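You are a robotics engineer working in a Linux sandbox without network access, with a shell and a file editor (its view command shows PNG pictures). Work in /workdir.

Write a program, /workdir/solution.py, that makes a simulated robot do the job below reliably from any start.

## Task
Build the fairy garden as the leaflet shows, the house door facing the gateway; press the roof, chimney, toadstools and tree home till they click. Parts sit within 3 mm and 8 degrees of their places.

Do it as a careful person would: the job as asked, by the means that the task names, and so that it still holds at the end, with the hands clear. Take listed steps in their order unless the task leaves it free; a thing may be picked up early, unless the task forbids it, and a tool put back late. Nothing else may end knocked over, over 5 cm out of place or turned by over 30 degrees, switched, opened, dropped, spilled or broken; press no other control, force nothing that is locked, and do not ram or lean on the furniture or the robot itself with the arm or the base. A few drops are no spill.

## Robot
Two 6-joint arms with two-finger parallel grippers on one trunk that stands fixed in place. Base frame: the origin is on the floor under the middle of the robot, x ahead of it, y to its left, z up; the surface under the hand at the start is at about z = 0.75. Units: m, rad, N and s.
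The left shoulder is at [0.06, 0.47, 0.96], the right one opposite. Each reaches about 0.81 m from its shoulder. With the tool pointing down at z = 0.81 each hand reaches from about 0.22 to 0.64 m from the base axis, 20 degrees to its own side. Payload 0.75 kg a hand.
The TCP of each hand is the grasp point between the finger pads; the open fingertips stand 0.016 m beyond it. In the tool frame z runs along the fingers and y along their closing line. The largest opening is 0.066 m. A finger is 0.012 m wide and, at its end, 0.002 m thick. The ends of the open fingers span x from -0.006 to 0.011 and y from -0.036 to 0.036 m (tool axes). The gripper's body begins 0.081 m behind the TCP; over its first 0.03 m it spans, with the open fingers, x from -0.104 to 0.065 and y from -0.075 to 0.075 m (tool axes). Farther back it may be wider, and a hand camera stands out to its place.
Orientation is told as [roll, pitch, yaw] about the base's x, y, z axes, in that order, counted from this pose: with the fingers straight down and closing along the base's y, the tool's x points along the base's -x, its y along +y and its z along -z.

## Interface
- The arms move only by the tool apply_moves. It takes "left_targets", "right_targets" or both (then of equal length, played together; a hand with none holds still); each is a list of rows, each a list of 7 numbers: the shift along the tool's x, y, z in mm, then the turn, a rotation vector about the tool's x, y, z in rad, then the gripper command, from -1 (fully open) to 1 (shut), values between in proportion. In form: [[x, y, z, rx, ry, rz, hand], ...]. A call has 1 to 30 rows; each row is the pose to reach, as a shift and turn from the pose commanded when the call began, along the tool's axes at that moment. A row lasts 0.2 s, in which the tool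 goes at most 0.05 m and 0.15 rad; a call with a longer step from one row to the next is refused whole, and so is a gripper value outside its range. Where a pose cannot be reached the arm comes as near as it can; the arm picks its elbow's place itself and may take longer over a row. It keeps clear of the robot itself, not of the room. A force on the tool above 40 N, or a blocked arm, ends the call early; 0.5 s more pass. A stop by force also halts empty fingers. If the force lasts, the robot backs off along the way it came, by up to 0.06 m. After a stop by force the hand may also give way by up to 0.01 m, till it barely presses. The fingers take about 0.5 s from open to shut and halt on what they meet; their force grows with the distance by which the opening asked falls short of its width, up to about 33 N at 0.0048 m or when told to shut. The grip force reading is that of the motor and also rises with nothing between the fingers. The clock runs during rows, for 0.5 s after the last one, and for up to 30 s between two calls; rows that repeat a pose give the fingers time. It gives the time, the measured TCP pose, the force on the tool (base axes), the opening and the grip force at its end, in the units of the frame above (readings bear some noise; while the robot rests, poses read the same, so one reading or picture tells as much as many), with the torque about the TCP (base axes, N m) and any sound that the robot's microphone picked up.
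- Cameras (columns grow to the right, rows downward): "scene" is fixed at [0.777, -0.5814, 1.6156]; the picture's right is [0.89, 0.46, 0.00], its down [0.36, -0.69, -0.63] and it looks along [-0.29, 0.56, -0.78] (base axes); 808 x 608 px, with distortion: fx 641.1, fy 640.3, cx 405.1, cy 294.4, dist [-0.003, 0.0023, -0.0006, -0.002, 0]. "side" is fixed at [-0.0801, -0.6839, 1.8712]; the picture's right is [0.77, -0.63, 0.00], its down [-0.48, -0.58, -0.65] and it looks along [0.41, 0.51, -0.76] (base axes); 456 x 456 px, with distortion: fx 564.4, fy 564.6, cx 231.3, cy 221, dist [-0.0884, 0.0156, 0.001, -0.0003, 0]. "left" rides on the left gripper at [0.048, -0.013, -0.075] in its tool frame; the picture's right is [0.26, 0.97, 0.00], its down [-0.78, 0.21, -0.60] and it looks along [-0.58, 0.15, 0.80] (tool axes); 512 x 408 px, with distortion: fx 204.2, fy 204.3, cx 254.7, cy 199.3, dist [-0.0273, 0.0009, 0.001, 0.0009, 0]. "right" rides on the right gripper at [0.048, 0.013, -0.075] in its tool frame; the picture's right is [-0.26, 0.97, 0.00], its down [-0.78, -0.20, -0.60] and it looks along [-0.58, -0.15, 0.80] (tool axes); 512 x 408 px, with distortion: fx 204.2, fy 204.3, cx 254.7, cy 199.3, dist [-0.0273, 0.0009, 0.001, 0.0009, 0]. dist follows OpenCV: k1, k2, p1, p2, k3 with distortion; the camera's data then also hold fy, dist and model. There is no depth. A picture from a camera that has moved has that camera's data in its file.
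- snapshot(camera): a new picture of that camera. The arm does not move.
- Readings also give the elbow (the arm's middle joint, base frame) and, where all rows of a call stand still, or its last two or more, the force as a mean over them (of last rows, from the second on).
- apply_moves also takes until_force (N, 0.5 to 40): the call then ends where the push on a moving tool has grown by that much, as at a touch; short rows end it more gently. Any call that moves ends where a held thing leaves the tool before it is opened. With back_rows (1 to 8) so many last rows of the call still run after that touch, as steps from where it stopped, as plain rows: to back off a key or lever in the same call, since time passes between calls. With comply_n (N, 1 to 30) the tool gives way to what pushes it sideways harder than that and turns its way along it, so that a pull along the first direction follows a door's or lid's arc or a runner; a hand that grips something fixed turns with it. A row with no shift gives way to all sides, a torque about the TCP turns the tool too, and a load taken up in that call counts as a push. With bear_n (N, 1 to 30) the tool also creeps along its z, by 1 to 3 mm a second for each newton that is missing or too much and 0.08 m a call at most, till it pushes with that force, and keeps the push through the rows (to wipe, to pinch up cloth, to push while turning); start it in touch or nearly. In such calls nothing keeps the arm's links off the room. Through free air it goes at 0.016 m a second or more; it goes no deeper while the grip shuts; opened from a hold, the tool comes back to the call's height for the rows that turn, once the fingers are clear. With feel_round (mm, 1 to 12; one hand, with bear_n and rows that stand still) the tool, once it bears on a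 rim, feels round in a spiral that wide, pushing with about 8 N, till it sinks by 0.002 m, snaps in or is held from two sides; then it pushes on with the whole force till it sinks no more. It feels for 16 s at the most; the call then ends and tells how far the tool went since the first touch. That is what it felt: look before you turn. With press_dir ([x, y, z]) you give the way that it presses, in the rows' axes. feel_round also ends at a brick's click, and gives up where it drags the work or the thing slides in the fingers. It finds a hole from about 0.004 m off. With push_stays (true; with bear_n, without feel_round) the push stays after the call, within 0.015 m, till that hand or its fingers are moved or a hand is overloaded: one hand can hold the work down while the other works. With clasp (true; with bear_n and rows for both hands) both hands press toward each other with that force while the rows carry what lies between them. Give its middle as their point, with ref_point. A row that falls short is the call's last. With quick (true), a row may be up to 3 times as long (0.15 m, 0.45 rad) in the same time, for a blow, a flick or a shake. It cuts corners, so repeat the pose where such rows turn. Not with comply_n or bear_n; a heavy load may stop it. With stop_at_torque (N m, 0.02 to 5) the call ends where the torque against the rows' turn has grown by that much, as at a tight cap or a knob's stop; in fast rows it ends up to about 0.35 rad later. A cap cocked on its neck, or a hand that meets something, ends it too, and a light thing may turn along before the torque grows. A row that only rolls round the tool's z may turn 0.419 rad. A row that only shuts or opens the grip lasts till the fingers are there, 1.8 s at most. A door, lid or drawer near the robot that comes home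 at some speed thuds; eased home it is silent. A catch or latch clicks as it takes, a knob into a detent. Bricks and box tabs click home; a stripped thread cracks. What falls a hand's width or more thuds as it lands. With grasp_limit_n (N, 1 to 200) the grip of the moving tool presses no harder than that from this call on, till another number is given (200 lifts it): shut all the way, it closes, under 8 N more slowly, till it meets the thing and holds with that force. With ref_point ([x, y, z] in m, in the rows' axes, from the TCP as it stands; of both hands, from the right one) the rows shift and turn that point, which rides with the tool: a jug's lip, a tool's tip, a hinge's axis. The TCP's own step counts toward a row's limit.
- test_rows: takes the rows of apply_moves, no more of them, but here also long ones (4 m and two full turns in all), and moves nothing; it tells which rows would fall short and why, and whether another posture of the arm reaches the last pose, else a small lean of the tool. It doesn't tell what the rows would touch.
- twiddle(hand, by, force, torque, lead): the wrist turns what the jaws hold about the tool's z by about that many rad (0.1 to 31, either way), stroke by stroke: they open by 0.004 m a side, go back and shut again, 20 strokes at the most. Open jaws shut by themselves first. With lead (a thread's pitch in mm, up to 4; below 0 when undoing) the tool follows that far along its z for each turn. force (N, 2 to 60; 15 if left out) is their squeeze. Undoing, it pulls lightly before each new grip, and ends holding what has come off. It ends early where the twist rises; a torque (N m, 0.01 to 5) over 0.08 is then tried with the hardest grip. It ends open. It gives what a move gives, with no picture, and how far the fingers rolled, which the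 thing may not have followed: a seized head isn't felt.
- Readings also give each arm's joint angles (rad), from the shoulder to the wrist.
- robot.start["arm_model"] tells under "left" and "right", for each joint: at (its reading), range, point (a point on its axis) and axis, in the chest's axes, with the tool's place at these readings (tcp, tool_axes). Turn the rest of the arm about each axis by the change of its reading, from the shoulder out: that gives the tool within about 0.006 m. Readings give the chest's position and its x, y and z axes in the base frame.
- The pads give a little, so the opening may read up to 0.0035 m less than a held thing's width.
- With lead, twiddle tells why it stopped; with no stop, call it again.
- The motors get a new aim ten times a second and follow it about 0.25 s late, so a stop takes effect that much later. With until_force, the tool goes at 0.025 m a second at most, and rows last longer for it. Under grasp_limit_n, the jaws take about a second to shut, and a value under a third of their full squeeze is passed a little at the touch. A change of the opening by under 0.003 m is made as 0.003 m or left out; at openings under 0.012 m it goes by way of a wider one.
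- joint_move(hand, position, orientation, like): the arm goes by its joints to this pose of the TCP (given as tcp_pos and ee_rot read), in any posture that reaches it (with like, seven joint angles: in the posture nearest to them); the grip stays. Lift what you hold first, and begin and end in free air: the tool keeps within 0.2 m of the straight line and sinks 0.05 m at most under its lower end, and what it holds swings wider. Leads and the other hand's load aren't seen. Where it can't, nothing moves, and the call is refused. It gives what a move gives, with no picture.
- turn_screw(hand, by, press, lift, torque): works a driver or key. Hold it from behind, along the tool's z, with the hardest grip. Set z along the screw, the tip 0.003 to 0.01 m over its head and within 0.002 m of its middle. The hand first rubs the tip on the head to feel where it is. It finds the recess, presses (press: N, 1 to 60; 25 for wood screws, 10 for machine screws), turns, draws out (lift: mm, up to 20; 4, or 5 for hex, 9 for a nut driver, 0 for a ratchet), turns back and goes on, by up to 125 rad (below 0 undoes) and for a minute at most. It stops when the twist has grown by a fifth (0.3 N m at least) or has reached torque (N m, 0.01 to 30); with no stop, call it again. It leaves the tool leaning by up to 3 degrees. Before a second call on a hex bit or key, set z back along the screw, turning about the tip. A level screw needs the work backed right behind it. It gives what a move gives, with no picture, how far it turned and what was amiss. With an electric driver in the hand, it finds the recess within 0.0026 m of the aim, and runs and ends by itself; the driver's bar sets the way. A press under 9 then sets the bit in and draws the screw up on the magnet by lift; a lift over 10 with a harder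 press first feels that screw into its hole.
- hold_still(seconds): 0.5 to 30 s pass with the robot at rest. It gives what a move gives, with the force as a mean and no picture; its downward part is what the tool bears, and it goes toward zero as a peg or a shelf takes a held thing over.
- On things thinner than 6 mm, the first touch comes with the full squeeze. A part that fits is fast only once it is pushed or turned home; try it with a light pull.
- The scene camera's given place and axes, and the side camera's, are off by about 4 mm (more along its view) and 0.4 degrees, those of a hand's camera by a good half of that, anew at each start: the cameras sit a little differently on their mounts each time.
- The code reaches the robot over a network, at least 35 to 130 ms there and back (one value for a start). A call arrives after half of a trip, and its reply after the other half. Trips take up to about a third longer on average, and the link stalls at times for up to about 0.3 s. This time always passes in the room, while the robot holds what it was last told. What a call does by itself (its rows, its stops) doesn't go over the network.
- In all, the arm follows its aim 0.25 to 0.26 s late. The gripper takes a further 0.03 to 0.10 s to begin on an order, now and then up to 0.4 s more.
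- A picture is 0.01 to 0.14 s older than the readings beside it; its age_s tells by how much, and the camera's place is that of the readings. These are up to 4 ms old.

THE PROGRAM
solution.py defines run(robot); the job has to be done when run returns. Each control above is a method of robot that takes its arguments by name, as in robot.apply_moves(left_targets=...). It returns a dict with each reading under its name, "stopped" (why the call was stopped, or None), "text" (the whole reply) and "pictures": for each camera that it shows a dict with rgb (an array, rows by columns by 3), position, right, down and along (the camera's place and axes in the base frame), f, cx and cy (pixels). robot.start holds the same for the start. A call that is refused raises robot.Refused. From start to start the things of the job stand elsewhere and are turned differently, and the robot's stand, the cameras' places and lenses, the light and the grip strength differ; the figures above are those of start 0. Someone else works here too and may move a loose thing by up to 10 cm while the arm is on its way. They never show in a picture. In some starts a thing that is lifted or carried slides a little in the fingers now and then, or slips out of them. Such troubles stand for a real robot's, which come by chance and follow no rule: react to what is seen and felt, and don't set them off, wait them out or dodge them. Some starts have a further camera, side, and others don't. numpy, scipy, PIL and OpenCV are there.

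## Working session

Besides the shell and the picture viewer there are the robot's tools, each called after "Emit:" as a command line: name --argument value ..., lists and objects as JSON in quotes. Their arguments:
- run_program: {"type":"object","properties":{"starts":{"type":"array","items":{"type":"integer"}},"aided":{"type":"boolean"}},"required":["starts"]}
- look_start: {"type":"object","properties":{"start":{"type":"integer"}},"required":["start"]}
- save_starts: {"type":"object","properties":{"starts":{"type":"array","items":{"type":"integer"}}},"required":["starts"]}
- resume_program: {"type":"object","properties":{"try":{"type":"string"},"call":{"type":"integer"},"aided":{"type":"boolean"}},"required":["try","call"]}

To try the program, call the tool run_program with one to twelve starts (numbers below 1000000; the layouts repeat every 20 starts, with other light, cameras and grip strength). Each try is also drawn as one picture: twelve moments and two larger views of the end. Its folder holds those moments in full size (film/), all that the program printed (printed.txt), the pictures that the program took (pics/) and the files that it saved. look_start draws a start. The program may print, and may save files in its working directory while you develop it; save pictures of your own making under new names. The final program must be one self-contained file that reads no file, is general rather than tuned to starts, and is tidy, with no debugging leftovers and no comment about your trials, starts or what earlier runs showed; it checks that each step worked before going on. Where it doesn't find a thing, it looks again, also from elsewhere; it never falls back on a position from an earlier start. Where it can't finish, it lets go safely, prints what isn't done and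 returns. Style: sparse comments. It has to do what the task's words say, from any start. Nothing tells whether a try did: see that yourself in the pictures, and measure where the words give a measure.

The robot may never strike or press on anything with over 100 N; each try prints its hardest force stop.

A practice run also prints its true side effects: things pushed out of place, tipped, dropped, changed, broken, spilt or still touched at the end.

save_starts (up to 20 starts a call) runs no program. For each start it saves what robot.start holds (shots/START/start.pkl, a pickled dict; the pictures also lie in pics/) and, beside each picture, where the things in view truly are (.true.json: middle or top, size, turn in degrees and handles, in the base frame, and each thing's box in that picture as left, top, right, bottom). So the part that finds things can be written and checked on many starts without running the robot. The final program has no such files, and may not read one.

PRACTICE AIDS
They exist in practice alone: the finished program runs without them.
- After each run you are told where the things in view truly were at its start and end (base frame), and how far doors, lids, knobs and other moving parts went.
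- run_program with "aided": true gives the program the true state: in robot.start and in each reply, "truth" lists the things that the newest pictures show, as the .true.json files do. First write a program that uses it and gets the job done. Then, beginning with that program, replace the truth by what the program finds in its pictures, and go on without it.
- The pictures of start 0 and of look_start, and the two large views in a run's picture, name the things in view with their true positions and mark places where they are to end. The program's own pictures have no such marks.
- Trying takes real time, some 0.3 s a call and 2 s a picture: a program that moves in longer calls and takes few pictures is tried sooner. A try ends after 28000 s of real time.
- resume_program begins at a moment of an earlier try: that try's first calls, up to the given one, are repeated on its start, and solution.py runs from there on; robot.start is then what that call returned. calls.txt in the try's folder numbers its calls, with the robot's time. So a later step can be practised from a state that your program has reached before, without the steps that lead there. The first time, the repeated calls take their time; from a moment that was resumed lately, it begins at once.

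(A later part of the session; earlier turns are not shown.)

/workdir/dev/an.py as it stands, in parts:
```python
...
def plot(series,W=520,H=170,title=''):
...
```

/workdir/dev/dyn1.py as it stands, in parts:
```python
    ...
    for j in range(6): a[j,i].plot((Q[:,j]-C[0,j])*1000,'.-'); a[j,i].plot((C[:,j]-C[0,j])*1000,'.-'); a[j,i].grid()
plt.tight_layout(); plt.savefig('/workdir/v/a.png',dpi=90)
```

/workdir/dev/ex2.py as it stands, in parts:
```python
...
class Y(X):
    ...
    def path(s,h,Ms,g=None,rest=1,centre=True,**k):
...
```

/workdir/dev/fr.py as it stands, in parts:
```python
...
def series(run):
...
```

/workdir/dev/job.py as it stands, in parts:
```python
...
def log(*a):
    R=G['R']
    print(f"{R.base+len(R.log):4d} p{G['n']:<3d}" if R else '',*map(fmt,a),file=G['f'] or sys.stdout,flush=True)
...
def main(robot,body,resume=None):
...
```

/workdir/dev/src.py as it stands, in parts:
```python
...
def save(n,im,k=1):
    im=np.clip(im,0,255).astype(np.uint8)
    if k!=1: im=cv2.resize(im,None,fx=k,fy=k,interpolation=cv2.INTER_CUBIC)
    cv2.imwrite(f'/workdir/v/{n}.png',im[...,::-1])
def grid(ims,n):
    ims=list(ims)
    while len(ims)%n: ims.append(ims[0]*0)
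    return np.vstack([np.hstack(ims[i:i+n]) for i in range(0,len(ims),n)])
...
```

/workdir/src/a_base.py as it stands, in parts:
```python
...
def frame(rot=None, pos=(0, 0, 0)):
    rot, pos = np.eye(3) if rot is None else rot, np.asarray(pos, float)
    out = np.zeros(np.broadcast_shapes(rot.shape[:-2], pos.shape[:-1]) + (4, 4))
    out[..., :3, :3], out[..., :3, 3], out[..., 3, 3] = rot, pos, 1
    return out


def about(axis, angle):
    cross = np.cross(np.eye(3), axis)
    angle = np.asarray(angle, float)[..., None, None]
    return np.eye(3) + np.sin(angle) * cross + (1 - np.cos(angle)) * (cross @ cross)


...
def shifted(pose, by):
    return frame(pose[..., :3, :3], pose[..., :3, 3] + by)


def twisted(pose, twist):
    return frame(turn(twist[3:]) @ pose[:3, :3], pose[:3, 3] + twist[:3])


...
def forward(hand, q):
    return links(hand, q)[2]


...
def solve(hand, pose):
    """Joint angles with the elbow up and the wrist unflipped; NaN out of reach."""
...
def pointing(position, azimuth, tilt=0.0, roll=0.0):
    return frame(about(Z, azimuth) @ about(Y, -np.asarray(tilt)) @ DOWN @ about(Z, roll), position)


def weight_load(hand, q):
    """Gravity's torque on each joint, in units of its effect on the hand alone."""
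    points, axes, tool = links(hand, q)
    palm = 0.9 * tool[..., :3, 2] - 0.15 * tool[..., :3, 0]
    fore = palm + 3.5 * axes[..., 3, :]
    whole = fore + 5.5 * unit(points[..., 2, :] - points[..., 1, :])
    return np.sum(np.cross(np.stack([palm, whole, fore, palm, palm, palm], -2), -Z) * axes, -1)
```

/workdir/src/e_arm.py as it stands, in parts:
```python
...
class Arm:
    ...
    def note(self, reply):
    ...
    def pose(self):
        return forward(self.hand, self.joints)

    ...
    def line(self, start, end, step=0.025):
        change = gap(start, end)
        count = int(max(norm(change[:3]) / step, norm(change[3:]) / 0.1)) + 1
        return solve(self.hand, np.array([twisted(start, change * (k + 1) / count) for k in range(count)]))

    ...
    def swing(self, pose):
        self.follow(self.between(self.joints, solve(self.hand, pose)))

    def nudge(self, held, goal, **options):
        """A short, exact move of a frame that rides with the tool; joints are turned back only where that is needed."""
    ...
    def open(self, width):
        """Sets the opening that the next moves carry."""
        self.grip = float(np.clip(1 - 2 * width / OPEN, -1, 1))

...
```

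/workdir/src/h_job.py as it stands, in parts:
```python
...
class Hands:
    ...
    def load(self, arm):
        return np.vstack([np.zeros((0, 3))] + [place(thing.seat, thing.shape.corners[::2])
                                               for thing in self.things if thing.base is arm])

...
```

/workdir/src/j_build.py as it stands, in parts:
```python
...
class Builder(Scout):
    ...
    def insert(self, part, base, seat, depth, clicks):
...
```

```bash
cd /workdir; cat runs/020_start60/solution.py; cat dev/fr.py; cut -c1-200 runs/020_start60/dev.txt | head -80
```

```text
import os; os.environ['OMP_NUM_THREADS']=os.environ['OPENBLAS_NUM_THREADS']='1'
import sys; sys.path.insert(0,'/workdir/dev')
from job import *
def body(B):
    a=B.arms['right']; M=pointing([0.42,-0.1,0.9],0.6,0.3)
    for name,tw in (('roty',np.r_[0,0,0,about(Z,0.6)@Y*0.002]),('down',np.r_[0,0,-0.0003,0,0,0]),('side',np.r_[about(Z,0.8)@Y*0.0003,0,0,0]),('j5',None)):
        a.swing(M); c=a.command; q=solve('right',c); out=[]
        step=(lambda k:twisted(c,tw*k)) if tw is not None else (lambda k:forward('right',q+np.eye(6)[4]*0.0015*k))
        a.send([step(k) for k in (20,40,55,60)]); p0=forward('right',a.q)
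        for k in range(61,81):
            a.send([step(k)]); out.append(gap(p0,forward('right',a.q))/MM)
        out=np.array(out); log(name)
        for j in range(6):
            if np.ptp(out[:,j])>(0.5 if j<3 else 3): log('  ',j,out[:,j])
def run(robot): main(robot,body)
from src import *
def series(run):
    s,lg=load(run)
    class R: start=s
    arms={h:Arm(R,h) for h in HANDS}; cmd={h:arms[h].command for h in HANDS}; out={h:[] for h in HANDS}
    for i,e in enumerate(lg):
        if e['name']!='apply_moves': continue
        for h in HANDS:
            if h+'_targets' in e['k']:
                if e['r']['stopped'] or 'out of reach' in e['r']['text']: return out
                row=np.array(e['k'][h+'_targets'][-1]); cmd[h]=cmd[h]@frame(turn(row[3:6]),row[:3]*MM); q0=arms[h].q; arms[h].note(e['r'])
                out[h].append((i+1,solve(h,cmd[h]),arms[h].q,arms[h].q-q0,arms[h].force))
    return out
if __name__=='__main__':
    o=series(sys.argv[1])[sys.argv[2]]; pc=None
    for i,c,q,dq,f in o:
        if int(sys.argv[3])<=i<=int(sys.argv[4]): print(i,'dq',' '.join(f'{v:6.1f}' for v in np.clip(dq*1000,-99,99)),'| cmd-q',' '.join(f'{v:6.1f}' for v in (c-q)*1000))
  22 p0   roty
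  22 p0      0 [0.2 0.3 0.5 0.4 0.5 0.6 0.0 1.0 1.1 1.3 0.7 0.8 0.9 1.1 1.4 1.6 1.2 1.1 1.1 1.2]
  22 p0      1 [0.0 0.0 0.3 0.6 0.6 0.8 0.4 0.1 0.3 0.2 -0.3 -0.3 -0.2 -0.1 -0.0 0.3 -0.1 0.1 0.2 0.2]
  22 p0      2 [0.2 0.3 0.5 0.1 0.2 0.5 0.9 0.7 0.8 0.9 0.5 0.6 0.6 0.6 0.7 0.7 0.5 0.2 0.3 0.3]
  22 p0      3 [-0.0 0.1 0.7 -2.9 -2.8 -2.2 -6.7 -6.0 -5.9 -5.6 -10.7 -10.6 -10.4 -15.3 -14.8 -13.3 -15.1 -15.1 -19.6 -19.8]
  22 p0      4 [0.3 0.1 -0.6 4.6 4.4 3.8 10.1 10.8 10.7 10.5 16.2 16.0 15.8 20.1 19.9 18.9 20.8 22.8 27.3 27.6]
  44 p0   down
  44 p0      0 [-0.2 -0.2 -0.6 -0.7 -0.9 -0.8 -0.9 -1.1 -1.3 -1.2 -1.3 -1.3 -1.3 -1.4 -1.2 -1.3 -1.3 -1.4 -1.5 -1.6]
  44 p0      1 [-0.1 0.0 -0.6 -0.7 -0.8 -0.8 -0.9 -0.7 -0.9 -0.7 -0.7 -0.7 -0.6 -0.8 -0.3 -0.6 -0.6 -0.6 -0.7 -0.4]
  44 p0      2 [-0.3 -0.4 -1.5 -1.7 -1.9 -2.4 -2.5 -3.1 -3.4 -3.5 -3.6 -3.7 -3.7 -4.0 -4.2 -4.7 -4.8 -5.0 -5.1 -6.0]
  66 p0   side
  66 p0      0 [-0.0 0.2 0.4 -0.4 -0.4 -0.4 -1.1 -1.1 -1.1 -1.2 -1.3 -2.0 -1.9 -2.1 -2.0 -2.0 -2.1 -2.2 -2.3 -3.1]
  66 p0      1 [0.0 0.0 0.5 1.4 1.4 1.5 2.2 2.2 2.3 2.4 2.7 3.2 3.5 3.8 3.8 3.9 3.9 4.1 4.2 4.9]
  66 p0      2 [0.3 0.5 0.8 1.1 1.3 1.4 1.5 1.9 2.0 2.2 2.4 2.5 2.7 2.8 3.0 3.1 3.3 3.4 3.5 3.7]
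  66 p0      3 [0.4 0.1 1.5 2.3 2.5 2.8 2.7 3.3 3.5 3.7 4.6 5.0 5.4 4.7 5.2 5.5 5.8 6.4 6.7 6.7]
  66 p0      4 [-0.3 -1.8 -2.8 -2.9 -3.0 -3.2 -4.3 -4.6 -4.8 -4.9 -5.2 -5.0 -5.1 -6.3 -6.8 -7.0 -7.2 -6.9 -7.0 -7.9]
  88 p0   j5
  88 p0      0 [0.0 0.0 0.1 0.1 0.4 0.2 -0.3 -0.3 -0.3 -1.3 -1.3 -1.3 -1.3 -1.6 -1.9 -1.9 -1.9 -2.0 -1.9 -3.3]
  88 p0      1 [-0.1 -0.1 -0.2 -0.1 0.2 -0.0 -0.9 -0.9 -0.9 -2.4 -2.4 -2.5 -2.5 -2.8 -3.4 -3.4 -3.5 -3.5 -3.8 -5.5]
  88 p0      2 [-0.1 -0.1 -0.2 -0.2 -0.3 -0.5 -0.7 -0.7 -0.8 -1.6 -1.6 -1.6 -1.7 -1.9 -1.9 -1.9 -2.0 -2.1 -2.2 -2.7]
  88 p0      3 [-0.5 -0.5 -0.6 -0.6 1.6 1.3 -3.4 -3.6 -3.7 -11.1 -11.1 -11.1 -11.3 -12.8 -15.4 -15.5 -15.6 -15.8 -15.8 -24.0]
  88 p0      4 [-0.0 -0.0 -0.0 -0.1 -1.6 -1.2 1.0 1.2 1.2 7.7 7.7 7.7 7.9 9.3 11.2 11.3 11.4 11.6 11.9 19.2]
  88 p0      5 [0.1 0.1 -0.1 -0.1 0.0 0.0 0.2 0.2 0.2 -1.3 -1.3 -1.3 -1.3 -1.5 -1.8 -1.8 -1.9 -1.8 -2.3 -3.1]
  88 p0   END clock 75.20 cpu 1 MB 111
```

```bash
cd /workdir/dev; export OMP_NUM_THREADS=1 OPENBLAS_NUM_THREADS=1; cat > /tmp/t.py <<'E'
import sys; sys.path.insert(0,'/workdir/dev')
from fr import *
o=series('020_start60')['right']; s,lg=load('020_start60')
print(lg[3]['r']['text'][:900]); print(lg[3]['r']['right_joint angles'], lg[3]['r']['right_tcp_pos'], lg[3]['r']['right_ee_rot'],lg[3]['r']['right_moment'])
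for i,c,q,dq,f in o:
    if 1<=i<=22 or 46<=i<=88: print(f'{i:2d} dq',' '.join(f'{v:5.1f}' for v in np.clip(dq*1000,-99,99)),'| c-q',' '.join(f'{v:5.1f}' for v in (c-q)*1000),'|',f, lg[i-1]['r']['right_moment'])
E
python /tmp/t.py
```

```text
clock: 5.7
left_tcp_pos: [0.3717, 0.1909, 1.0179]
left_ee_rot: [0.015, 0.016, -0.004]
left_wrist_force: [-0.6, 0.4, -0.7]
left_moment: [-0.04, -0.01, -0.03]
left_width: 0.066
left_grasp_force: 0.1
left_joint angles: [0.731, 0.222, 0.0, 1.424, -0.002, 1.52, 0.728]
left_elbow: [0.1519, 0.3873, 1.2401]
right_tcp_pos: [0.4195, -0.0997, 0.9059]
right_ee_rot: [0.002, -0.19, 0.6]
right_wrist_force: [-3.2, -3.1, -0.2]
right_moment: [0.0, -0.04, 0.04]
right_width: 0.066
right_grasp_force: 0.2
right_joint angles: [0.815, 0.492, 0.0, 1.398, -0.044, 1.066, 0.23]
right_elbow: [0.1931, -0.3291, 1.1959]
right joints allow a turn about the tool's z of: [2.793, -3.142]
chest position: [-0.0002, 0.0001, 0.9599]
chest axes: [[1.0, 0.0, 0.0], [0.0, 1.0, 0.0], [0.0, 0.0, 1.0]]
[0.815, 0.492, 0.0, 1.398, -0.044, 1.066, 0.23] [0.4195, -0.0997, 0.9059] [0.002, -0.19, 0.6] [0.0, -0.04, 0.04]
 1 dq -99.0  99.0  99.0 -76.4 -99.0 -99.0 | c-q  -4.2   4.9  12.3 -12.5  -6.4   0.6 | [0.5 0.4 1.8] [-0.01, 0.07, -0.06]
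 2 dq  -9.1  64.2 -99.0  32.9  99.0 -35.1 | c-q  -5.5   6.7  -9.2  -3.9  -2.6  -0.9 | [-4.2 -4.  -0.2] [0.01, -0.02, 0.02]
 3 dq  -0.2   0.5  -1.4   0.1   1.2   0.4 | c-q  -5.5   7.4 -10.0  -3.5  -0.8  -1.8 | [-3.2 -4.   0.1] [0.02, -0.05, -0.02]
 4 dq  -0.1  -0.1  -0.1  -0.0  -0.0  -0.0 | c-q  -5.5   8.7 -12.2  -2.9   2.3  -2.2 | [-3.2 -3.1 -0.2] [0.0, -0.04, 0.04]
 5 dq  -0.1   0.4  -1.4  -0.1   0.0  -0.0 | c-q  -5.6   9.4 -13.1  -2.2   5.3  -2.7 | [-3.5 -3.7  0.1] [0.01, -0.01, -0.01]
 6 dq   0.1   4.6  -7.3   1.7   8.8  -1.5 | c-q  -5.9   6.1  -8.1  -3.3  -0.5  -1.7 | [-3.1 -3.6 -0.5] [0.02, -0.06, -0.02]
 7 dq  -0.1   0.2  -0.7  -0.0   0.2  -0.0 | c-q  -6.0   7.1  -9.7  -2.7   2.3  -2.1 | [-3.3 -2.7 -0.2] [0.0, 0.0, -0.04]
 8 dq  -0.0  -0.3  -0.5  -0.0  -0.0  -0.0 | c-q  -6.2   8.6 -11.6  -2.1   5.3  -2.6 | [-3.3 -3.5 -0.9] [0.03, -0.03, -0.01]
 9 dq  -0.3   2.0  -5.8   2.4  11.2  -3.3 | c-q  -6.1   7.8  -8.1  -4.0  -2.8   0.3 | [-3.7 -2.9 -0.3] [0.0, -0.03, -0.05]
10 dq  -2.1   1.7  -2.0   1.2   0.3  -0.7 | c-q  -4.1   7.3  -8.4  -4.6  -0.1   0.5 | [-3.5 -1.7  0.3] [-0.03, -0.02, -0.05]
11 dq  -0.1   0.6  -1.2  -0.0   0.4  -0.0 | c-q  -4.2   8.0  -9.5  -4.0   2.4   0.1 | [-2.6 -2.2  0.7] [-0.03, -0.01, -0.01]
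12 dq  -0.4  -0.0  -0.2   0.1  -0.1  -0.1 | c-q  -3.9   9.3 -11.7  -3.5   5.6  -0.2 | [-2.3 -2.7  0.1] [-0.07, -0.03, -0.04]
13 dq  -0.1   2.6  -4.0   1.3   9.0  -2.9 | c-q  -4.0   7.9  -9.9  -4.3  -0.4   2.3 | [-4.  -4.1  0.3] [0.03, -0.03, -0.03]
14 dq  -0.1  -0.1  -0.1  -0.0  -0.0  -0.0 | c-q  -4.1   9.2 -12.2  -3.7   2.7   1.8 | [-4.1 -3.   0.3] [-0.01, -0.02, -0.02]
15 dq  -0.1   0.1  -0.2  -0.0  -0.2  -0.0 | c-q  -4.2  10.4 -14.2  -3.1   5.9   1.4 | [-2.6 -2.4 -0.3] [0.0, -0.02, -0.03]
16 dq  -0.0   4.8  -8.9  -0.2  10.5  -0.0 | c-q  -4.3   6.8  -7.7  -2.4  -1.6   1.0 | [-4.6 -3.3 -0.9] [0.01, -0.03, 0.02]
17 dq  -0.3   0.5  -1.4   0.1   0.4   0.4 | c-q  -4.2   7.5  -8.7  -2.0   1.1   0.1 | [-2.8 -3.4 -0.5] [0.0, -0.01, -0.02]
18 dq  -0.1   0.1   0.2   0.3  -2.1  -0.1 | c-q  -4.3   8.6 -11.2  -1.7   6.2  -0.2 | [-0.7 -0.9  0.2] [-0.08, 0.01, 0.04]
19 dq  -0.0   0.2   0.1   0.2   2.3  -0.0 | c-q  -4.5   9.6 -13.7  -1.4   6.9  -0.6 | [-2.9 -2.9 -0.8] [0.02, -0.02, -0.03]
20 dq  -0.1   1.3  -1.4   1.6   1.5  -0.2 | c-q  -4.6   9.5 -14.6  -2.4   8.5  -0.9 | [-2.6 -3.1 -0.1] [0.03, -0.05, -0.02]
21 dq  -0.1   4.0  -7.8   0.5  10.1  -1.6 | c-q  -4.7   6.8  -9.2  -2.4   1.5   0.3 | [-3.6 -3.2 -1. ] [-0.01, -0.01, 0.0]
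22 dq  -0.0   0.6  -1.1   0.1   0.8  -0.0 | c-q  -4.8   7.5 -10.5  -1.9   3.7  -0.1 | [-3.6 -3.3 -1. ] [-0.01, -0.05, -0.03]
46 dq  30.1  -0.1  -1.3 -15.9   1.0  50.3 | c-q   4.3 -15.2  -8.5  -6.2   2.2   1.9 | [-0.3 -0.9 -1.7] [0.06, 0.0, 0.02]
47 dq   0.1  -0.7   0.1   0.0   0.1   0.0 | c-q   4.8 -14.4  -8.6  -6.5   2.2   2.6 | [-0.4 -1.2 -1.4] [0.03, 0.02, 0.02]
48 dq   0.2  -0.3  -0.1  -1.5  -0.3   0.3 | c-q   5.3 -14.1  -8.6  -5.2   2.6   3.1 | [ 0.6  1.1 -1.9] [-0.01, 0.02, -0.01]
49 dq   0.2   0.4  -1.3  -0.4  -0.7   1.6 | c-q   5.7 -14.5  -7.4  -5.1   3.4   2.3 | [ 1.2  1.2 -1.1] [-0.02, 0.04, -0.01]
50 dq   2.3  -0.4  -0.3   0.2   0.1   1.3 | c-q   4.0 -14.0  -7.2  -5.5   3.4   1.8 | [ 1.3  1.5 -1.1] [0.02, 0.06, 0.02]
51 dq   0.0  -0.2  -0.1  -0.0   0.1  -0.0 | c-q   4.7 -13.7  -7.3  -5.7   3.4   2.6 | [ 2.5  0.5 -1.7] [-0.02, 0.05, 0.01]
52 dq   0.1  -0.2  -0.2   0.0   0.0   0.0 | c-q   5.3 -13.4  -7.2  -6.0   3.5   3.4 | [ 2.   0.5 -1.2] [0.01, 0.02, 0.01]
53 dq   2.5  -0.0  -0.2  -1.7  -0.2   2.4 | c-q   3.5 -13.3  -7.1  -4.5   3.8   1.8 | [ 0.8  0.6 -1.5] [0.01, 0.02, 0.01]
54 dq   0.1  -0.9   0.4   0.2  -0.1  -0.0 | c-q   4.0 -12.3  -7.5  -5.0   3.9   2.6 | [ 1.  -0.4 -1.1] [0.04, -0.01, 0.02]
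55 dq   0.1  -0.2  -0.2   0.0   0.0   0.0 | c-q   4.6 -12.1  -7.5  -5.3   4.0   3.3 | [ 0.3 -0.1 -1.6] [0.03, -0.04, 0.0]
56 dq   0.2  -0.2  -0.1   0.1   0.1   0.0 | c-q   5.1 -11.8  -7.5  -5.6   4.0   4.1 | [ 0.3  0.8 -1.8] [0.03, 0.02, 0.0]
57 dq   0.5  -0.3  -0.1  -0.1  -0.3   1.6 | c-q   5.2 -11.4  -7.5  -5.7   4.4   3.3 | [ 1.8  1.3 -1.4] [-0.02, 0.01, 0.0]
58 dq   1.7  -0.1   0.0  -0.2   0.1   1.9 | c-q   4.1 -11.2  -7.6  -5.7   4.4   2.1 | [0.6 0.  0.3] [-0.03, 0.01, 0.06]
59 dq   0.4   0.3  -1.2  -0.0   0.5   0.8 | c-q   4.4 -11.4  -6.5  -5.9   4.0   2.1 | [ 0.5 -0.2 -0.8] [-0.02, 0.03, 0.04]
60 dq   1.0  -0.1  -0.1  -1.6   0.0   0.5 | c-q   4.1 -11.3  -6.5  -4.6   4.1   2.3 | [ 2.   1.  -0.6] [0.01, 0.03, 0.04]
61 dq   0.0  -0.3  -0.2  -0.2  -0.2   0.3 | c-q   4.7 -11.0  -6.5  -4.7   4.4   2.8 | [ 1.   1.4 -1.2] [-0.02, 0.04, 0.02]
62 dq   0.1   0.0  -0.3   0.0  -0.1   0.0 | c-q   5.3 -10.9  -6.3  -5.0   4.6   3.6 | [ 1.5  1.7 -1.2] [-0.02, 0.01, 0.03]
63 dq   0.2  -0.8   0.5   0.1   0.0   0.0 | c-q   5.7 -10.0  -6.9  -5.3   4.7   4.3 | [ 1.1  0.5 -1. ] [0.03, 0.06, 0.0]
64 dq   0.3  -0.1  -0.0   0.0  -0.0   1.8 | c-q   6.1  -9.8  -6.9  -5.6   4.9   3.3 | [ 1.1  0.1 -0.8] [-0.04, 0.06, 0.02]
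65 dq   0.3  -0.1  -0.1   0.1  -0.0   0.0 | c-q   6.5  -9.7  -6.9  -5.9   5.0   4.0 | [ 0.7  0.9 -1.2] [0.0, 0.05, 0.02]
66 dq   2.5  -0.4   0.1  -1.8  -0.1   3.4 | c-q   4.6  -9.2  -7.1  -4.4   5.2   1.5 | [1.3 1.8 0. ] [-0.05, 0.02, 0.02]
67 dq -44.8   0.7  19.0  22.4 -18.2 -55.8 | c-q  -4.2  11.4  -3.5  -7.0   9.3  -3.3 | [ 0.1 -0.4  1.5] [0.04, 0.04, 0.0]
68 dq   0.0   4.4  -0.1   2.0  99.0  -6.9 | c-q  -4.2   7.0  -3.4  -8.7  -0.8   3.4 | [-0.7 -1.7 -0.8] [0.05, -0.03, -0.05]
69 dq  -0.0   0.1   0.1  -0.4   0.1   0.1 | c-q  -4.1   6.9  -3.5  -8.3   0.6   3.4 | [ 0.  -0.7  1.2] [0.0, -0.01, 0.03]
70 dq   0.0   0.0   0.0   0.0   0.0   0.0 | c-q  -4.1   6.9  -3.5  -8.3   2.1   3.4 | [-1.2 -1.3  0.3] [-0.03, 0.04, 0.0]
71 dq  -0.2   0.1   0.0  -0.1  -0.0  -0.0 | c-q  -3.9   6.8  -3.5  -8.3   3.6   3.4 | [-0.7 -0.9  0.7] [0.01, 0.03, 0.03]
72 dq  -0.0   0.2  -0.1  -0.0  -0.2   0.0 | c-q  -3.9   6.6  -3.4  -8.2   5.3   3.4 | [-0.2 -0.3  0.4] [-0.03, 0.04, 0.03]
73 dq  -0.1   0.0   0.7   0.3  -3.3  -0.1 | c-q  -3.8   6.6  -4.1  -8.6  10.1   3.5 | [0.3 0.6 1.4] [-0.02, 0.05, 0.05]
74 dq   0.0  -0.3   1.3  -0.0  -0.5   0.0 | c-q  -3.8   6.9  -5.3  -8.5  12.0   3.4 | [1.  0.3 0.6] [-0.05, 0.06, 0.01]
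75 dq   0.2  -0.1   0.0  -1.5   5.1   0.3 | c-q  -4.1   7.0  -5.3  -7.0   8.4   3.2 | [-0.7 -0.2  0.4] [0.01, 0.02, -0.02]
76 dq  -0.1   0.1   0.1  -0.0   0.0  -0.0 | c-q  -4.0   6.9  -5.5  -7.0   9.9   3.2 | [0. 0. 1.] [0.05, 0.04, -0.02]
77 dq  -0.0   0.1   0.0   0.0  -0.0   0.0 | c-q  -4.0   6.8  -5.5  -7.0  11.5   3.2 | [ 0.5 -0.5  0.1] [-0.02, 0.01, -0.01]
78 dq  -0.4   1.0  -0.2  -0.0   9.1   0.4 | c-q  -3.6   5.8  -5.2  -6.9   3.8   2.8 | [-1.9 -0.1  0. ] [0.02, -0.02, -0.05]
79 dq   0.0   0.0   0.0   0.0   0.0   0.0 | c-q  -3.6   5.8  -5.2  -6.9   5.3   2.8 | [-0.2 -0.5  0.4] [0.0, 0.01, -0.05]
80 dq  -0.1   0.2  -0.0  -0.0  -0.1  -0.0 | c-q  -3.5   5.6  -5.2  -6.9   6.9   2.8 | [-0.8 -0.5  0.4] [-0.02, 0.04, 0.02]
81 dq   0.0   0.0   0.2   0.0   0.1   0.0 | c-q  -3.5   5.6  -5.4  -6.9   8.4   2.8 | [1.3 0.1 0.5] [0.0, 0.04, -0.05]
82 dq  -0.1   0.2   0.0   0.1   1.9  -0.0 | c-q  -3.4   5.4  -5.4  -7.0   8.0   2.9 | [-0.9 -0.6 -0.2] [0.06, 0.01, -0.03]
83 dq  -0.1  -0.2   0.1  -0.3   3.2  -0.0 | c-q  -3.4   5.6  -5.5  -6.7   6.3   2.9 | [-0.4 -0.8  0. ] [0.06, 0.0, -0.04]
84 dq  -0.1   0.1  -0.1   0.0   0.1  -0.0 | c-q  -3.3   5.5  -5.4  -6.7   7.7   2.9 | [0.  0.3 0.7] [-0.01, 0.03, -0.05]
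85 dq  -0.1   0.1   0.1  -0.0   0.0  -0.0 | c-q  -3.2   5.4  -5.5  -6.7   9.2   2.9 | [0.8 0.7 1. ] [0.01, 0.04, -0.02]
86 dq   0.1   0.1   0.1   0.0   0.0   0.0 | c-q  -3.3   5.3  -5.7  -6.7  10.7   2.9 | [0.9 1.1 1.4] [0.0, 0.03, -0.05]
87 dq  -0.6  -0.4   1.1   0.2  -0.5  -0.2 | c-q  -2.6   5.8  -6.8  -6.9  12.7   3.1 | [1.2 1.4 1.1] [-0.03, 0.02, -0.08]
88 dq  -0.0   0.2  -0.1   0.1  10.9  -0.1 | c-q  -2.6   5.5  -6.7  -7.1   3.3   3.2 | [-0.3 -0.4  0.6] [0.03, 0.02, -0.03]
```

```bash
cd /workdir; cat > solution.py <<'E'
import os; os.environ['OMP_NUM_THREADS']=os.environ['OPENBLAS_NUM_THREADS']='1'
import sys; sys.path.insert(0,'/workdir/dev')
from job import *
def body(B):
    R=B.robot; rng=np.random.default_rng(1); data=[]
    for h,M in (('right',pointing([0.42,-0.1,0.9],0.6,0.3)),('left',pointing([0.36,0.05,0.88],-0.6,0.5))):
        a=B.arms[h]; a.swing(M); plain=a.send
        for mode in ('plain','roll','roll1','roll2'):
            def send(poses,**k):
                poses=list(poses)
                if mode!='plain':
                    if mode=='roll1': poses=[poses[-1]]*2
                    if mode=='roll2': poses=poses[:1]+[poses[-1]]*3
                    poses[-2]=poses[-2]@frame(about(Z,0.03))
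                plain(poses,**k)
            a.send=send; E=[]
            for i in range(30):
                goal=shifted(M,rng.normal(size=3)*[0.0015,0.0015,0.002]); w0=a.way.copy(); q0=a.q.copy()
                a.nudge(np.eye(4),goal,learn=0); E.append(gap(goal,a.pose)/MM)
                data.append((h,mode,R.log[-1]['k'],w0,a.way.copy(),q0,a.q.copy(),solve(h,a.command)))
            E=np.array(E); log(h,mode,'mean',E.mean(0),'sd',np.round(E.std(0),2).tolist())
        a.send=plain; a.swing(forward(h,PARKED[h]))
    R.extra['d']=data
def run(robot): main(robot,body)
E
```

```text
(no output)
```

Emit:
run_program --starts '[60]' --aided true

```text
start 60: the program ran to its end; ended at 298 s after 244 calls; force stops 0; side effects: none; picture: runs/021_start60/film.png
truly, at the start (base frame, m): garden saucer middle [0.539, 0.013, 0.767], turned -94.0 degrees; pot house middle [0.506, -0.404, 0.777], turned -88.0 degrees; round stepping stone middle [0.436, -0.342, 0.758], turned 97.0 degrees; square stepping stone middle [0.556, -0.168, 0.758], turned -123.0 degrees; three-sided stepping stone middle [0.507, -0.161, 0.758], turned 79.0 degrees; little flower pot middle [0.708, -0.285, 0.769], turned 154.0 degrees; fence panel middle [0.422, 0.335, 0.78], turned -93.0 degrees; fence panel middle [0.467, 0.333, 0.78], turned -93.0 degrees; fence panel middle [0.512, 0.331, 0.78], turned -93.0 degrees; garden gateway middle [0.557, 0.329, 0.798], turned -93.0 degrees; house roof middle [0.426, -0.239, 0.768], turned 21.0 degrees; chimney middle [0.354, 0.378, 0.756], turned 162.0 degrees; tall stalk middle [0.626, 0.196, 0.757], turned 53.0 degrees; red toadstool cap middle [0.358, -0.066, 0.76], turned -125.0 degrees; short stalk middle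 [0.628, 0.397, 0.757], turned -4.0 degrees; orange toadstool cap middle [0.268, -0.263, 0.759], turned -140.0 degrees
truly, at the end (base frame, m): garden saucer middle [0.539, 0.013, 0.767], turned -94.0 degrees; pot house middle [0.506, -0.404, 0.777], turned -88.0 degrees; round stepping stone middle [0.436, -0.342, 0.758], turned 97.0 degrees; square stepping stone middle [0.556, -0.168, 0.758], turned -123.0 degrees; three-sided stepping stone middle [0.507, -0.161, 0.758], turned 79.0 degrees; little flower pot middle [0.708, -0.285, 0.769], turned 154.0 degrees; fence panel middle [0.422, 0.335, 0.78], turned -93.0 degrees; fence panel middle [0.467, 0.333, 0.78], turned -93.0 degrees; fence panel middle [0.512, 0.331, 0.78], turned -93.0 degrees; garden gateway middle [0.557, 0.329, 0.798], turned -93.0 degrees; house roof middle [0.426, -0.239, 0.768], turned 21.0 degrees; chimney middle [0.354, 0.378, 0.756], turned 162.0 degrees; tall stalk middle [0.626, 0.196, 0.757], turned 53.0 degrees; red toadstool cap middle [0.358, -0.066, 0.76], turned -125.0 degrees; short stalk middle [0.628, 0.397, 0.757], turned -4.0 degrees; orange toadstool cap middle [0.268, -0.263, 0.759], turned -140.0 degrees
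```

```bash
cd /workdir; cut -c1-200 runs/021_start60/dev.txt
```

```text
  31 p0   right plain mean [0.2 0.5 1.9 6.7 -0.2 1.6] sd [0.53, 0.6, 1.65, 6.88, 8.01, 2.9]
  61 p0   right roll mean [0.3 0.7 2.0 1.6 -1.4 -4.7] sd [0.68, 0.84, 1.69, 11.42, 7.4, 3.58]
  91 p0   right roll1 mean [0.3 0.5 1.9 4.3 -0.3 -3.6] sd [0.7, 0.78, 1.72, 8.75, 9.97, 3.82]
 121 p0   right roll2 mean [0.3 0.7 2.8 4.7 -3.0 -4.0] sd [0.83, 0.77, 1.43, 8.54, 9.56, 4.36]
 153 p0   left plain mean [0.6 -0.4 1.9 -2.5 -8.0 1.7] sd [0.75, 1.07, 1.57, 7.66, 6.57, 4.65]
 183 p0   left roll mean [0.3 0.3 1.1 -0.0 -6.5 -3.0] sd [0.59, 1.04, 1.4, 8.6, 7.1, 4.88]
 213 p0   left roll1 mean [0.7 0.2 1.4 -3.1 -4.7 -3.5] sd [0.73, 0.89, 1.23, 9.64, 7.57, 4.38]
 243 p0   left roll2 mean [0.9 -0.2 2.1 0.3 -2.5 -3.0] sd [0.82, 1.11, 1.39, 10.08, 6.61, 5.29]
 244 p0   END clock 298.00 cpu 2 MB 112
```

```bash
cd /workdir/dev; export OMP_NUM_THREADS=1 OPENBLAS_NUM_THREADS=1; cat > /tmp/t.py <<'E'
import sys; sys.path.insert(0,'/workdir/dev')
from src import *
import matplotlib; matplotlib.use('Agg'); import matplotlib.pyplot as plt
d=pickle.load(open('/workdir/runs/021_start60/extra.pkl','rb'))['d']
fig,ax=plt.subplots(4,6,figsize=(16,10))
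for r,(h,ms) in enumerate(product(('right','left'),(('plain',),('roll','roll1','roll2')))):
  for m in ms:
    D=[x for x in d if x[0]==h and x[1]==m]
    dq=np.array([x[6]-x[5] for x in D])*1000; cq=np.array([x[7]-x[6]+SAG*weight_load(h,x[6]) for x in D])*1000
    for j in range(6): ax[r,j].plot(dq[:,j],cq[:,j],'.'); ax[r,j].set_title(f'{h} {ms[0]} j{j+1}'); ax[r,j].grid(True)
plt.tight_layout(); plt.savefig('/workdir/v/a.png',dpi=80)
E
python /tmp/t.py && echo ok
```

```text
Traceback (most recent call last):
  File "/tmp/t.py", line 3, in <module>
    import matplotlib; matplotlib.use('Agg'); import matplotlib.pyplot as plt
    ^^^^^^^^^^^^^^^^^
ModuleNotFoundError: No module named 'matplotlib'
```

```bash
cd /workdir/dev; export OMP_NUM_THREADS=1 OPENBLAS_NUM_THREADS=1; cat >> src.py <<'E'
def plot(sets,xr,yr,title='',size=250,step=(5,5)):
    im=np.full((size,size,3),255,np.uint8); f=lambda x,y:(int((x-xr[0])/(xr[1]-xr[0])*size),int(size-(y-yr[0])/(yr[1]-yr[0])*size))
    for x in np.arange(np.ceil(xr[0]/step[0])*step[0],xr[1],step[0]): cv2.line(im,f(x,yr[0]),f(x,yr[1]),(120,)*3 if abs(x)<1e-9 else (220,)*3)
    for y in np.arange(np.ceil(yr[0]/step[1])*step[1],yr[1],step[1]): cv2.line(im,f(xr[0],y),f(xr[1],y),(120,)*3 if abs(y)<1e-9 else (220,)*3)
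    for (xs,ys),c in zip(sets,[(220,0,0),(0,150,0),(0,0,255),(200,0,200),(0,0,0)]*3):
        for x,y in zip(xs,ys): cv2.circle(im,f(x,y),2,c,-1,16)
    cv2.putText(im,title,(3,13),0,0.42,(0,0,0),1,16); cv2.rectangle(im,(0,0),(size-1,size-1),(0,0,0)); return im
E
cat > /tmp/t.py <<'E'
import sys; sys.path.insert(0,'/workdir/dev')
from src import *
d=pickle.load(open('/workdir/runs/021_start60/extra.pkl','rb'))['d']
ims=[]
for h,ms in product(('right','left'),(('plain',),('roll','roll1','roll2'))):
  S=[]
  for m in ms:
    D=[x for x in d if x[0]==h and x[1]==m]
    S.append((np.array([x[6]-x[5] for x in D])*1000,np.array([x[7]-x[6]+SAG*weight_load(h,x[6]) for x in D])*1000))
  for j in range(6): ims.append(plot([(a[:,j],b[:,j]) for a,b in S],(-20,20),(-20,20),f'{h} {ms[0]} j{j+1}'))
save('a',grid(ims,6))
E
python /tmp/t.py && echo ok
```

```text
ok
```

View /workdir/v/a.png

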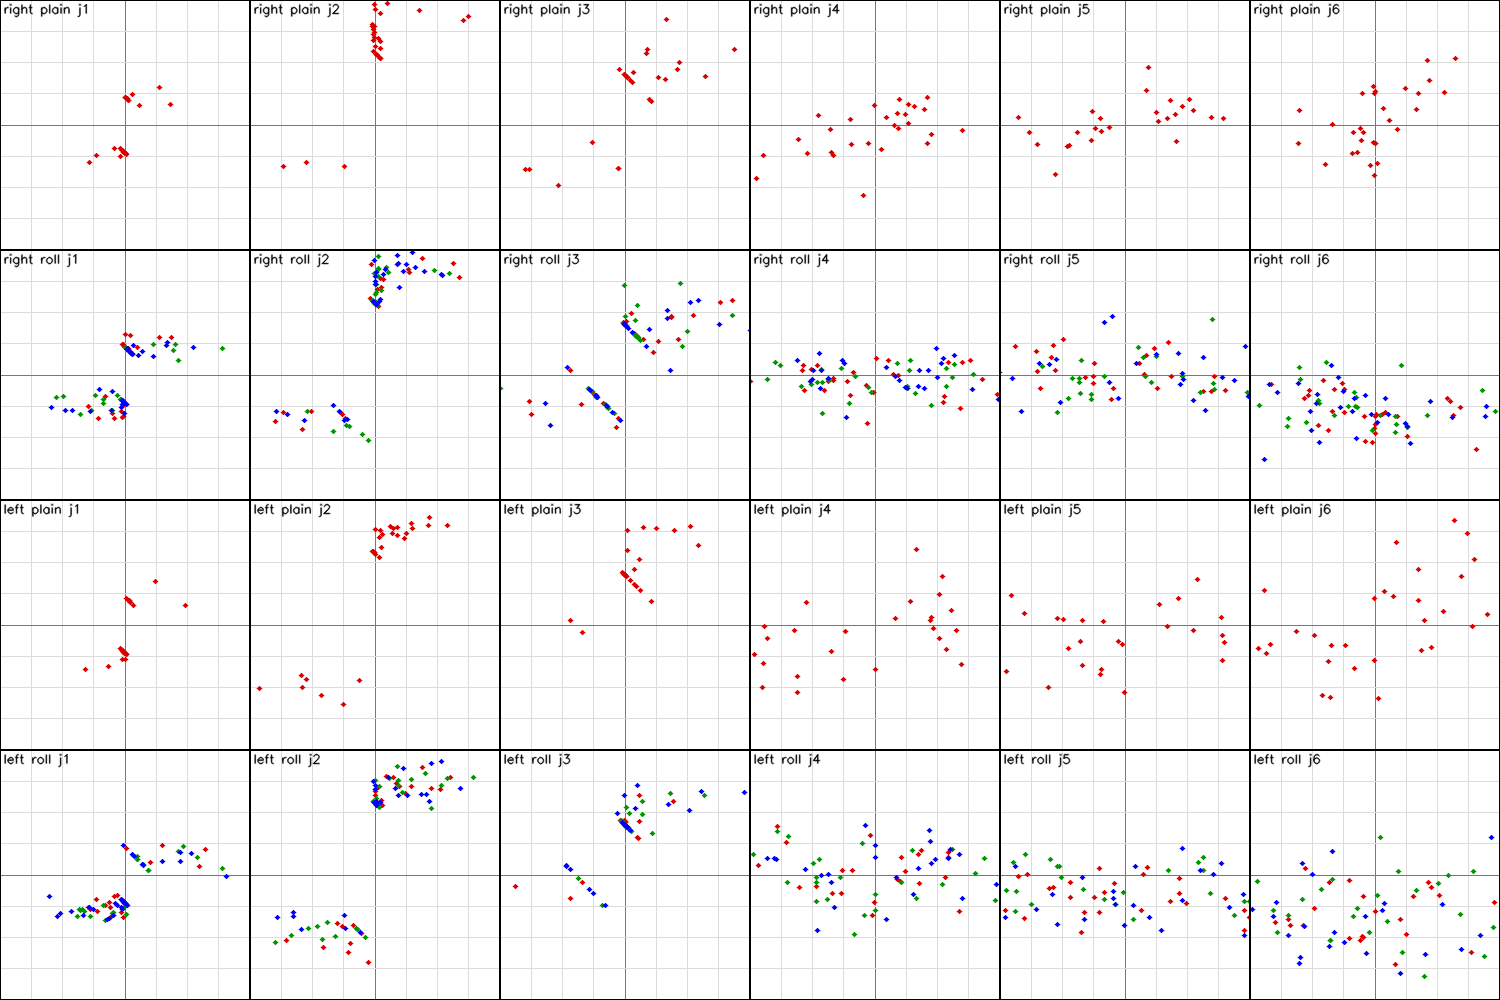

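```bash
cd /workdir; cat > solution.py <<'E'
import os; os.environ['OMP_NUM_THREADS']=os.environ['OPENBLAS_NUM_THREADS']='1'
import sys; sys.path.insert(0,'/workdir/dev')
from job import *
def body(B):
    R=B.robot; rng=np.random.default_rng(1)
    h,M='left',pointing([0.36,0.05,0.88],-0.6,0.5)
    a=B.arms[h]; a.swing(M); c=a.command; q=solve(h,c)
    def show(n,c): log(n,(solve(h,c)-a.q)*1000,gap(c,forward(h,a.q))[:3]/MM,a.reply['clock'])
    for amp in (0.03,0.03,0.03,0.03,0.1,0.1,0.1,-0.1,-0.1,-0.03,-0.03):
        a.send([c@frame(about(Z,amp)),c]); show(f'roll {amp}',c)
    for i in range(4): a.send([c]*3); show('still',c)
    for k in range(1,13):
        d=shifted(c,[0,0,-0.004*k]); a.send([d]); show('down',d)
    for k in range(1,11):
        e=shifted(d,[0,0,-0.001*k]); r=R.joint_move(hand=h,position=e[:3,3].tolist(),orientation=Rotation.from_matrix(e[:3,:3]@DOWN).as_euler('xyz').tolist()); a.note(r); show('jm',e)
    log(r['text'][:200],r['text'][-200:])
def run(robot): main(robot,body)
E
```

```text
(no output)
```

Emit:
run_program --starts '[60]' --aided true

```text
start 60: the program ran to its end; ended at 36 s after 38 calls; force stops 0; side effects: none; picture: runs/022_start60/film.png
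truly, at the start (base frame, m): garden saucer middle [0.539, 0.013, 0.767], turned -94.0 degrees; pot house middle [0.506, -0.404, 0.777], turned -88.0 degrees; round stepping stone middle [0.436, -0.342, 0.758], turned 97.0 degrees; square stepping stone middle [0.556, -0.168, 0.758], turned -123.0 degrees; three-sided stepping stone middle [0.507, -0.161, 0.758], turned 79.0 degrees; little flower pot middle [0.708, -0.285, 0.769], turned 154.0 degrees; fence panel middle [0.422, 0.335, 0.78], turned -93.0 degrees; fence panel middle [0.467, 0.333, 0.78], turned -93.0 degrees; fence panel middle [0.512, 0.331, 0.78], turned -93.0 degrees; garden gateway middle [0.557, 0.329, 0.798], turned -93.0 degrees; house roof middle [0.426, -0.239, 0.768], turned 21.0 degrees; chimney middle [0.354, 0.378, 0.756], turned 162.0 degrees; tall stalk middle [0.626, 0.196, 0.757], turned 53.0 degrees; red toadstool cap middle [0.358, -0.066, 0.76], turned -125.0 degrees; short stalk middle [0.628, 0.397, 0.757], turned -4.0 degrees; orange toadstool cap middle [0.268, -0.263, 0.759], turned -140.0 degrees
truly, at the end (base frame, m): garden saucer middle [0.539, 0.013, 0.767], turned -94.0 degrees; pot house middle [0.506, -0.404, 0.777], turned -88.0 degrees; round stepping stone middle [0.436, -0.342, 0.758], turned 97.0 degrees; square stepping stone middle [0.556, -0.168, 0.758], turned -123.0 degrees; three-sided stepping stone middle [0.507, -0.161, 0.758], turned 79.0 degrees; little flower pot middle [0.708, -0.285, 0.769], turned 154.0 degrees; fence panel middle [0.422, 0.335, 0.78], turned -93.0 degrees; fence panel middle [0.467, 0.333, 0.78], turned -93.0 degrees; fence panel middle [0.512, 0.331, 0.78], turned -93.0 degrees; garden gateway middle [0.557, 0.329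, 0.798], turned -93.0 degrees; house roof middle [0.426, -0.239, 0.768], turned 21.0 degrees; chimney middle [0.354, 0.378, 0.756], turned 162.0 degrees; tall stalk middle [0.626, 0.196, 0.757], turned 53.0 degrees; red toadstool cap middle [0.358, -0.066, 0.76], turned -125.0 degrees; short stalk middle [0.628, 0.397, 0.757], turned -4.0 degrees; orange toadstool cap middle [0.268, -0.263, 0.759], turned -140.0 degrees
```

```bash
cd /workdir; cut -c1-200 runs/022_start60/dev.txt
```

```text
   2 p0   roll 0.03 [-4.6 -2.2 0.0 -1.7 -3.0 -12.8] [1.9 2.1 -1.3] 3.80
   3 p0   roll 0.03 [-4.5 -2.5 -0.0 -1.6 -3.0 -3.7] [1.8 2.1 -1.4] 4.70
   4 p0   roll 0.03 [-4.1 -2.7 -1.8 -6.7 2.3 1.3] [2.1 1.7 -1.6] 5.70
   5 p0   roll 0.03 [-3.8 -2.2 -2.5 5.2 -1.0 -10.5] [0.6 2.0 -2.3] 6.70
   6 p0   roll 0.1 [-3.5 -2.6 -2.9 -6.9 -0.9 -3.7] [1.6 2.4 -2.2] 7.70
   7 p0   roll 0.1 [-3.8 -2.5 -3.5 0.4 2.6 -12.4] [1.0 1.8 -2.4] 8.60
   8 p0   roll 0.1 [-3.2 -3.0 -3.4 -4.6 -2.9 -5.6] [1.1 2.8 -2.8] 9.80
   9 p0   roll -0.1 [-2.6 -3.8 -3.2 -4.9 -4.4 13.4] [0.8 2.9 -3.3] 10.80
  10 p0   roll -0.1 [-2.1 -4.1 -3.3 -4.7 -1.3 8.5] [0.6 2.2 -3.2] 11.80
  11 p0   roll -0.03 [-1.8 -4.2 -3.0 -4.7 0.9 10.5] [0.6 1.6 -3.0] 12.70
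  12 p0   roll -0.03 [-1.2 -4.5 -3.3 -8.4 2.6 15.6] [0.7 1.4 -3.0] 13.70
  13 p0   still [-1.1 -4.1 -4.6 -8.7 3.2 15.3] [0.5 1.6 -3.2] 14.90
  14 p0   still [-1.0 -4.3 -4.8 -8.7 3.1 15.3] [0.4 1.6 -3.4] 16.10
  15 p0   still [-0.6 -4.2 -5.1 -8.9 2.6 15.2] [0.2 1.7 -3.4] 17.30
  16 p0   still [-0.7 -4.3 -5.2 -8.5 2.6 13.7] [0.2 1.7 -3.6] 18.50
  17 p0   down [-0.7 -2.9 -0.8 -7.2 -0.9 6.2] [0.7 1.0 -1.6] 19.20
  18 p0   down [-0.4 -1.7 -1.2 -8.0 -0.7 5.2] [0.7 1.0 -1.1] 20.00
  19 p0   down [-0.4 -3.3 -0.5 -10.1 -0.5 6.5] [0.9 0.9 -1.6] 20.80
  20 p0   down [-0.2 -0.8 -3.7 -10.3 2.2 5.4] [0.4 1.1 -1.2] 21.60
  21 p0   down [-0.4 -2.8 -0.2 -8.4 -1.1 3.9] [0.7 0.9 -1.3] 22.30
  22 p0   down [-0.6 -4.5 2.3 -8.1 -1.0 4.0] [1.2 0.3 -1.3] 23.10
  23 p0   down [-0.2 -2.4 -0.2 -9.3 0.5 5.3] [0.8 0.5 -0.9] 23.90
  24 p0   down [0.0 -2.4 1.5 -8.0 -1.4 3.4] [0.8 0.2 -0.6] 24.70
  25 p0   down [0.2 -2.5 2.7 -7.3 -2.1 2.5] [0.9 -0.1 -0.3] 25.40
  26 p0   down [0.0 -2.2 0.1 -10.6 0.0 7.1] [0.8 0.4 -0.8] 26.20
  27 p0   down [-0.3 -4.0 -0.1 -10.0 1.9 6.3] [0.8 0.4 -1.7] 27.00
  28 p0   down [-0.4 -3.7 0.1 -10.1 1.4 5.8] [0.8 0.4 -1.5] 27.80
  29 p0   jm [-0.0 -5.3 -4.8 -5.3 2.3 3.5] [-0.7 1.7 -4.0] 28.60
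  30 p0   jm [-0.3 -4.6 -5.0 10.2 0.1 -5.8] [-1.9 1.9 -4.3] 29.30
  31 p0   jm [-0.1 -3.1 -4.7 12.5 -2.0 -8.8] [-2.1 1.9 -3.7] 30.10
  32 p0   jm [-0.2 -7.9 -4.4 13.7 -2.5 -11.5] [-2.4 2.5 -6.1] 30.90
  33 p0   jm [-0.0 -7.4 -3.8 11.8 -1.9 -12.5] [-2.2 2.1 -5.6] 31.60
  34 p0   jm [-0.6 -7.3 -3.3 14.1 -2.4 -15.2] [-2.0 2.2 -5.5] 32.40
  35 p0   jm [-0.4 -6.7 -2.9 13.8 -2.7 -15.7] [-2.0 2.0 -5.1] 33.20
  36 p0   jm [-0.4 -7.5 -2.5 14.2 -3.7 -15.6] [-2.0 2.2 -5.4] 34.00
  37 p0   jm [-0.6 -6.5 -2.5 11.6 -1.9 -13.4] [-1.6 1.8 -4.6] 34.70
  38 p0   jm [-0.6 -7.2 -2.1 12.2 -2.5 -14.1] [-1.6 1.9 -5.0] 35.50
  38 p0   clock: 35.5
left_tcp_pos: [0.3605, 0.0468, 0.8288]
left_ee_rot: [0.002, -0.513, -0.613]
left_wrist_force: [-0.2, -0.6, 1.4]
left_moment: [0.01, -0.01, 0.0]
left_width: 0.066
left_grasp_force: 0.1
left int angles: [1.059, 0.326, 0.0, 1.065, 0.0, 1.77, 1.054]
right_elbow: [0.1349, -0.337, 1.2249]
chest position: [-0.0002, 0.0001, 0.9599]
chest axes: [[1.0, 0.0, 0.0], [0.0, 1.0, 0.0], [0.0, 0.0, 1.0]]
  38 p0   END clock 35.50 cpu 1 MB 110
```

```bash
cd /workdir; cat > solution.py <<'E'
import os; os.environ['OMP_NUM_THREADS']=os.environ['OPENBLAS_NUM_THREADS']='1'
import sys; sys.path.insert(0,'/workdir/dev')
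from job import *
def body(B):
    R=B.robot; rng=np.random.default_rng(1); data=[]
    for h,M in (('right',pointing([0.42,-0.1,0.86],0.6,0.5)),('left',pointing([0.33,0.05,0.85],-0.2,0.2,0.5))):
        a=B.arms[h]; a.swing(shifted(M,0.03*Z))
        for mode,gain,step in (('wrist',0.7,3),('wrist',1.0,3),('wrist',0.7,2),('wrist',0.7,4.5),('shift',0.7,3),('nudge',1,3)):
            E=[]
            for i in range(8):
                a.go(shifted(M,0.04*Z)); a.go(shifted(M,0.022*Z),step=0.008)
                goal=shifted(M,rng.normal(size=3)*[0.0015,0.0015,0]); e=[]
                if mode=='wrist':
                    q=solve(h,a.command); q[0]-=PLAY[0]*a.way[0]; a.way[0]=0; a.command0=forward(h,q)
                c=a.command0 if mode=='wrist' else a.command
                for k in range(6):
                    off=gap(a.pose,goal)[:3]*(1,1,0)*gain; z=a.pose[2,3]
                    if mode=='wrist':
                        lever=c[:3,2]*PALM; w=np.cross(lever,off-Z*(off@lever)/lever[2])/PALM**2
                        c=twisted(c,np.r_[off-step*MM*Z,0,0,0]+np.r_[0,0,0,w]); c=shifted(c,-Z*(off@lever)/lever[2]); a.send([c])
                    elif mode=='shift': c=shifted(c,off-step*MM*Z); a.send([c])
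                    else: a.nudge(np.eye(4),frame(goal[:3,:3],np.r_[goal[:2,3],z-step*MM]),learn=1,ease=(1,))
                    e.append([*gap(goal,a.pose)[:2]/MM,(a.pose[2,3]-z)/MM])
                E.append(e); data.append((h,mode,gain,step,e))
            E=np.array(E); log(h,mode,gain,step,'rms',np.round(np.sqrt(np.mean(np.sum(E[...,:2]**2,-1),0)),2).tolist(),'dz',E[...,2].mean(0),E[...,2].std(0))
        a.swing(forward(h,PARKED[h]))
    R.extra['d']=data
def run(robot): main(robot,body)
E
```

```text
(no output)
```

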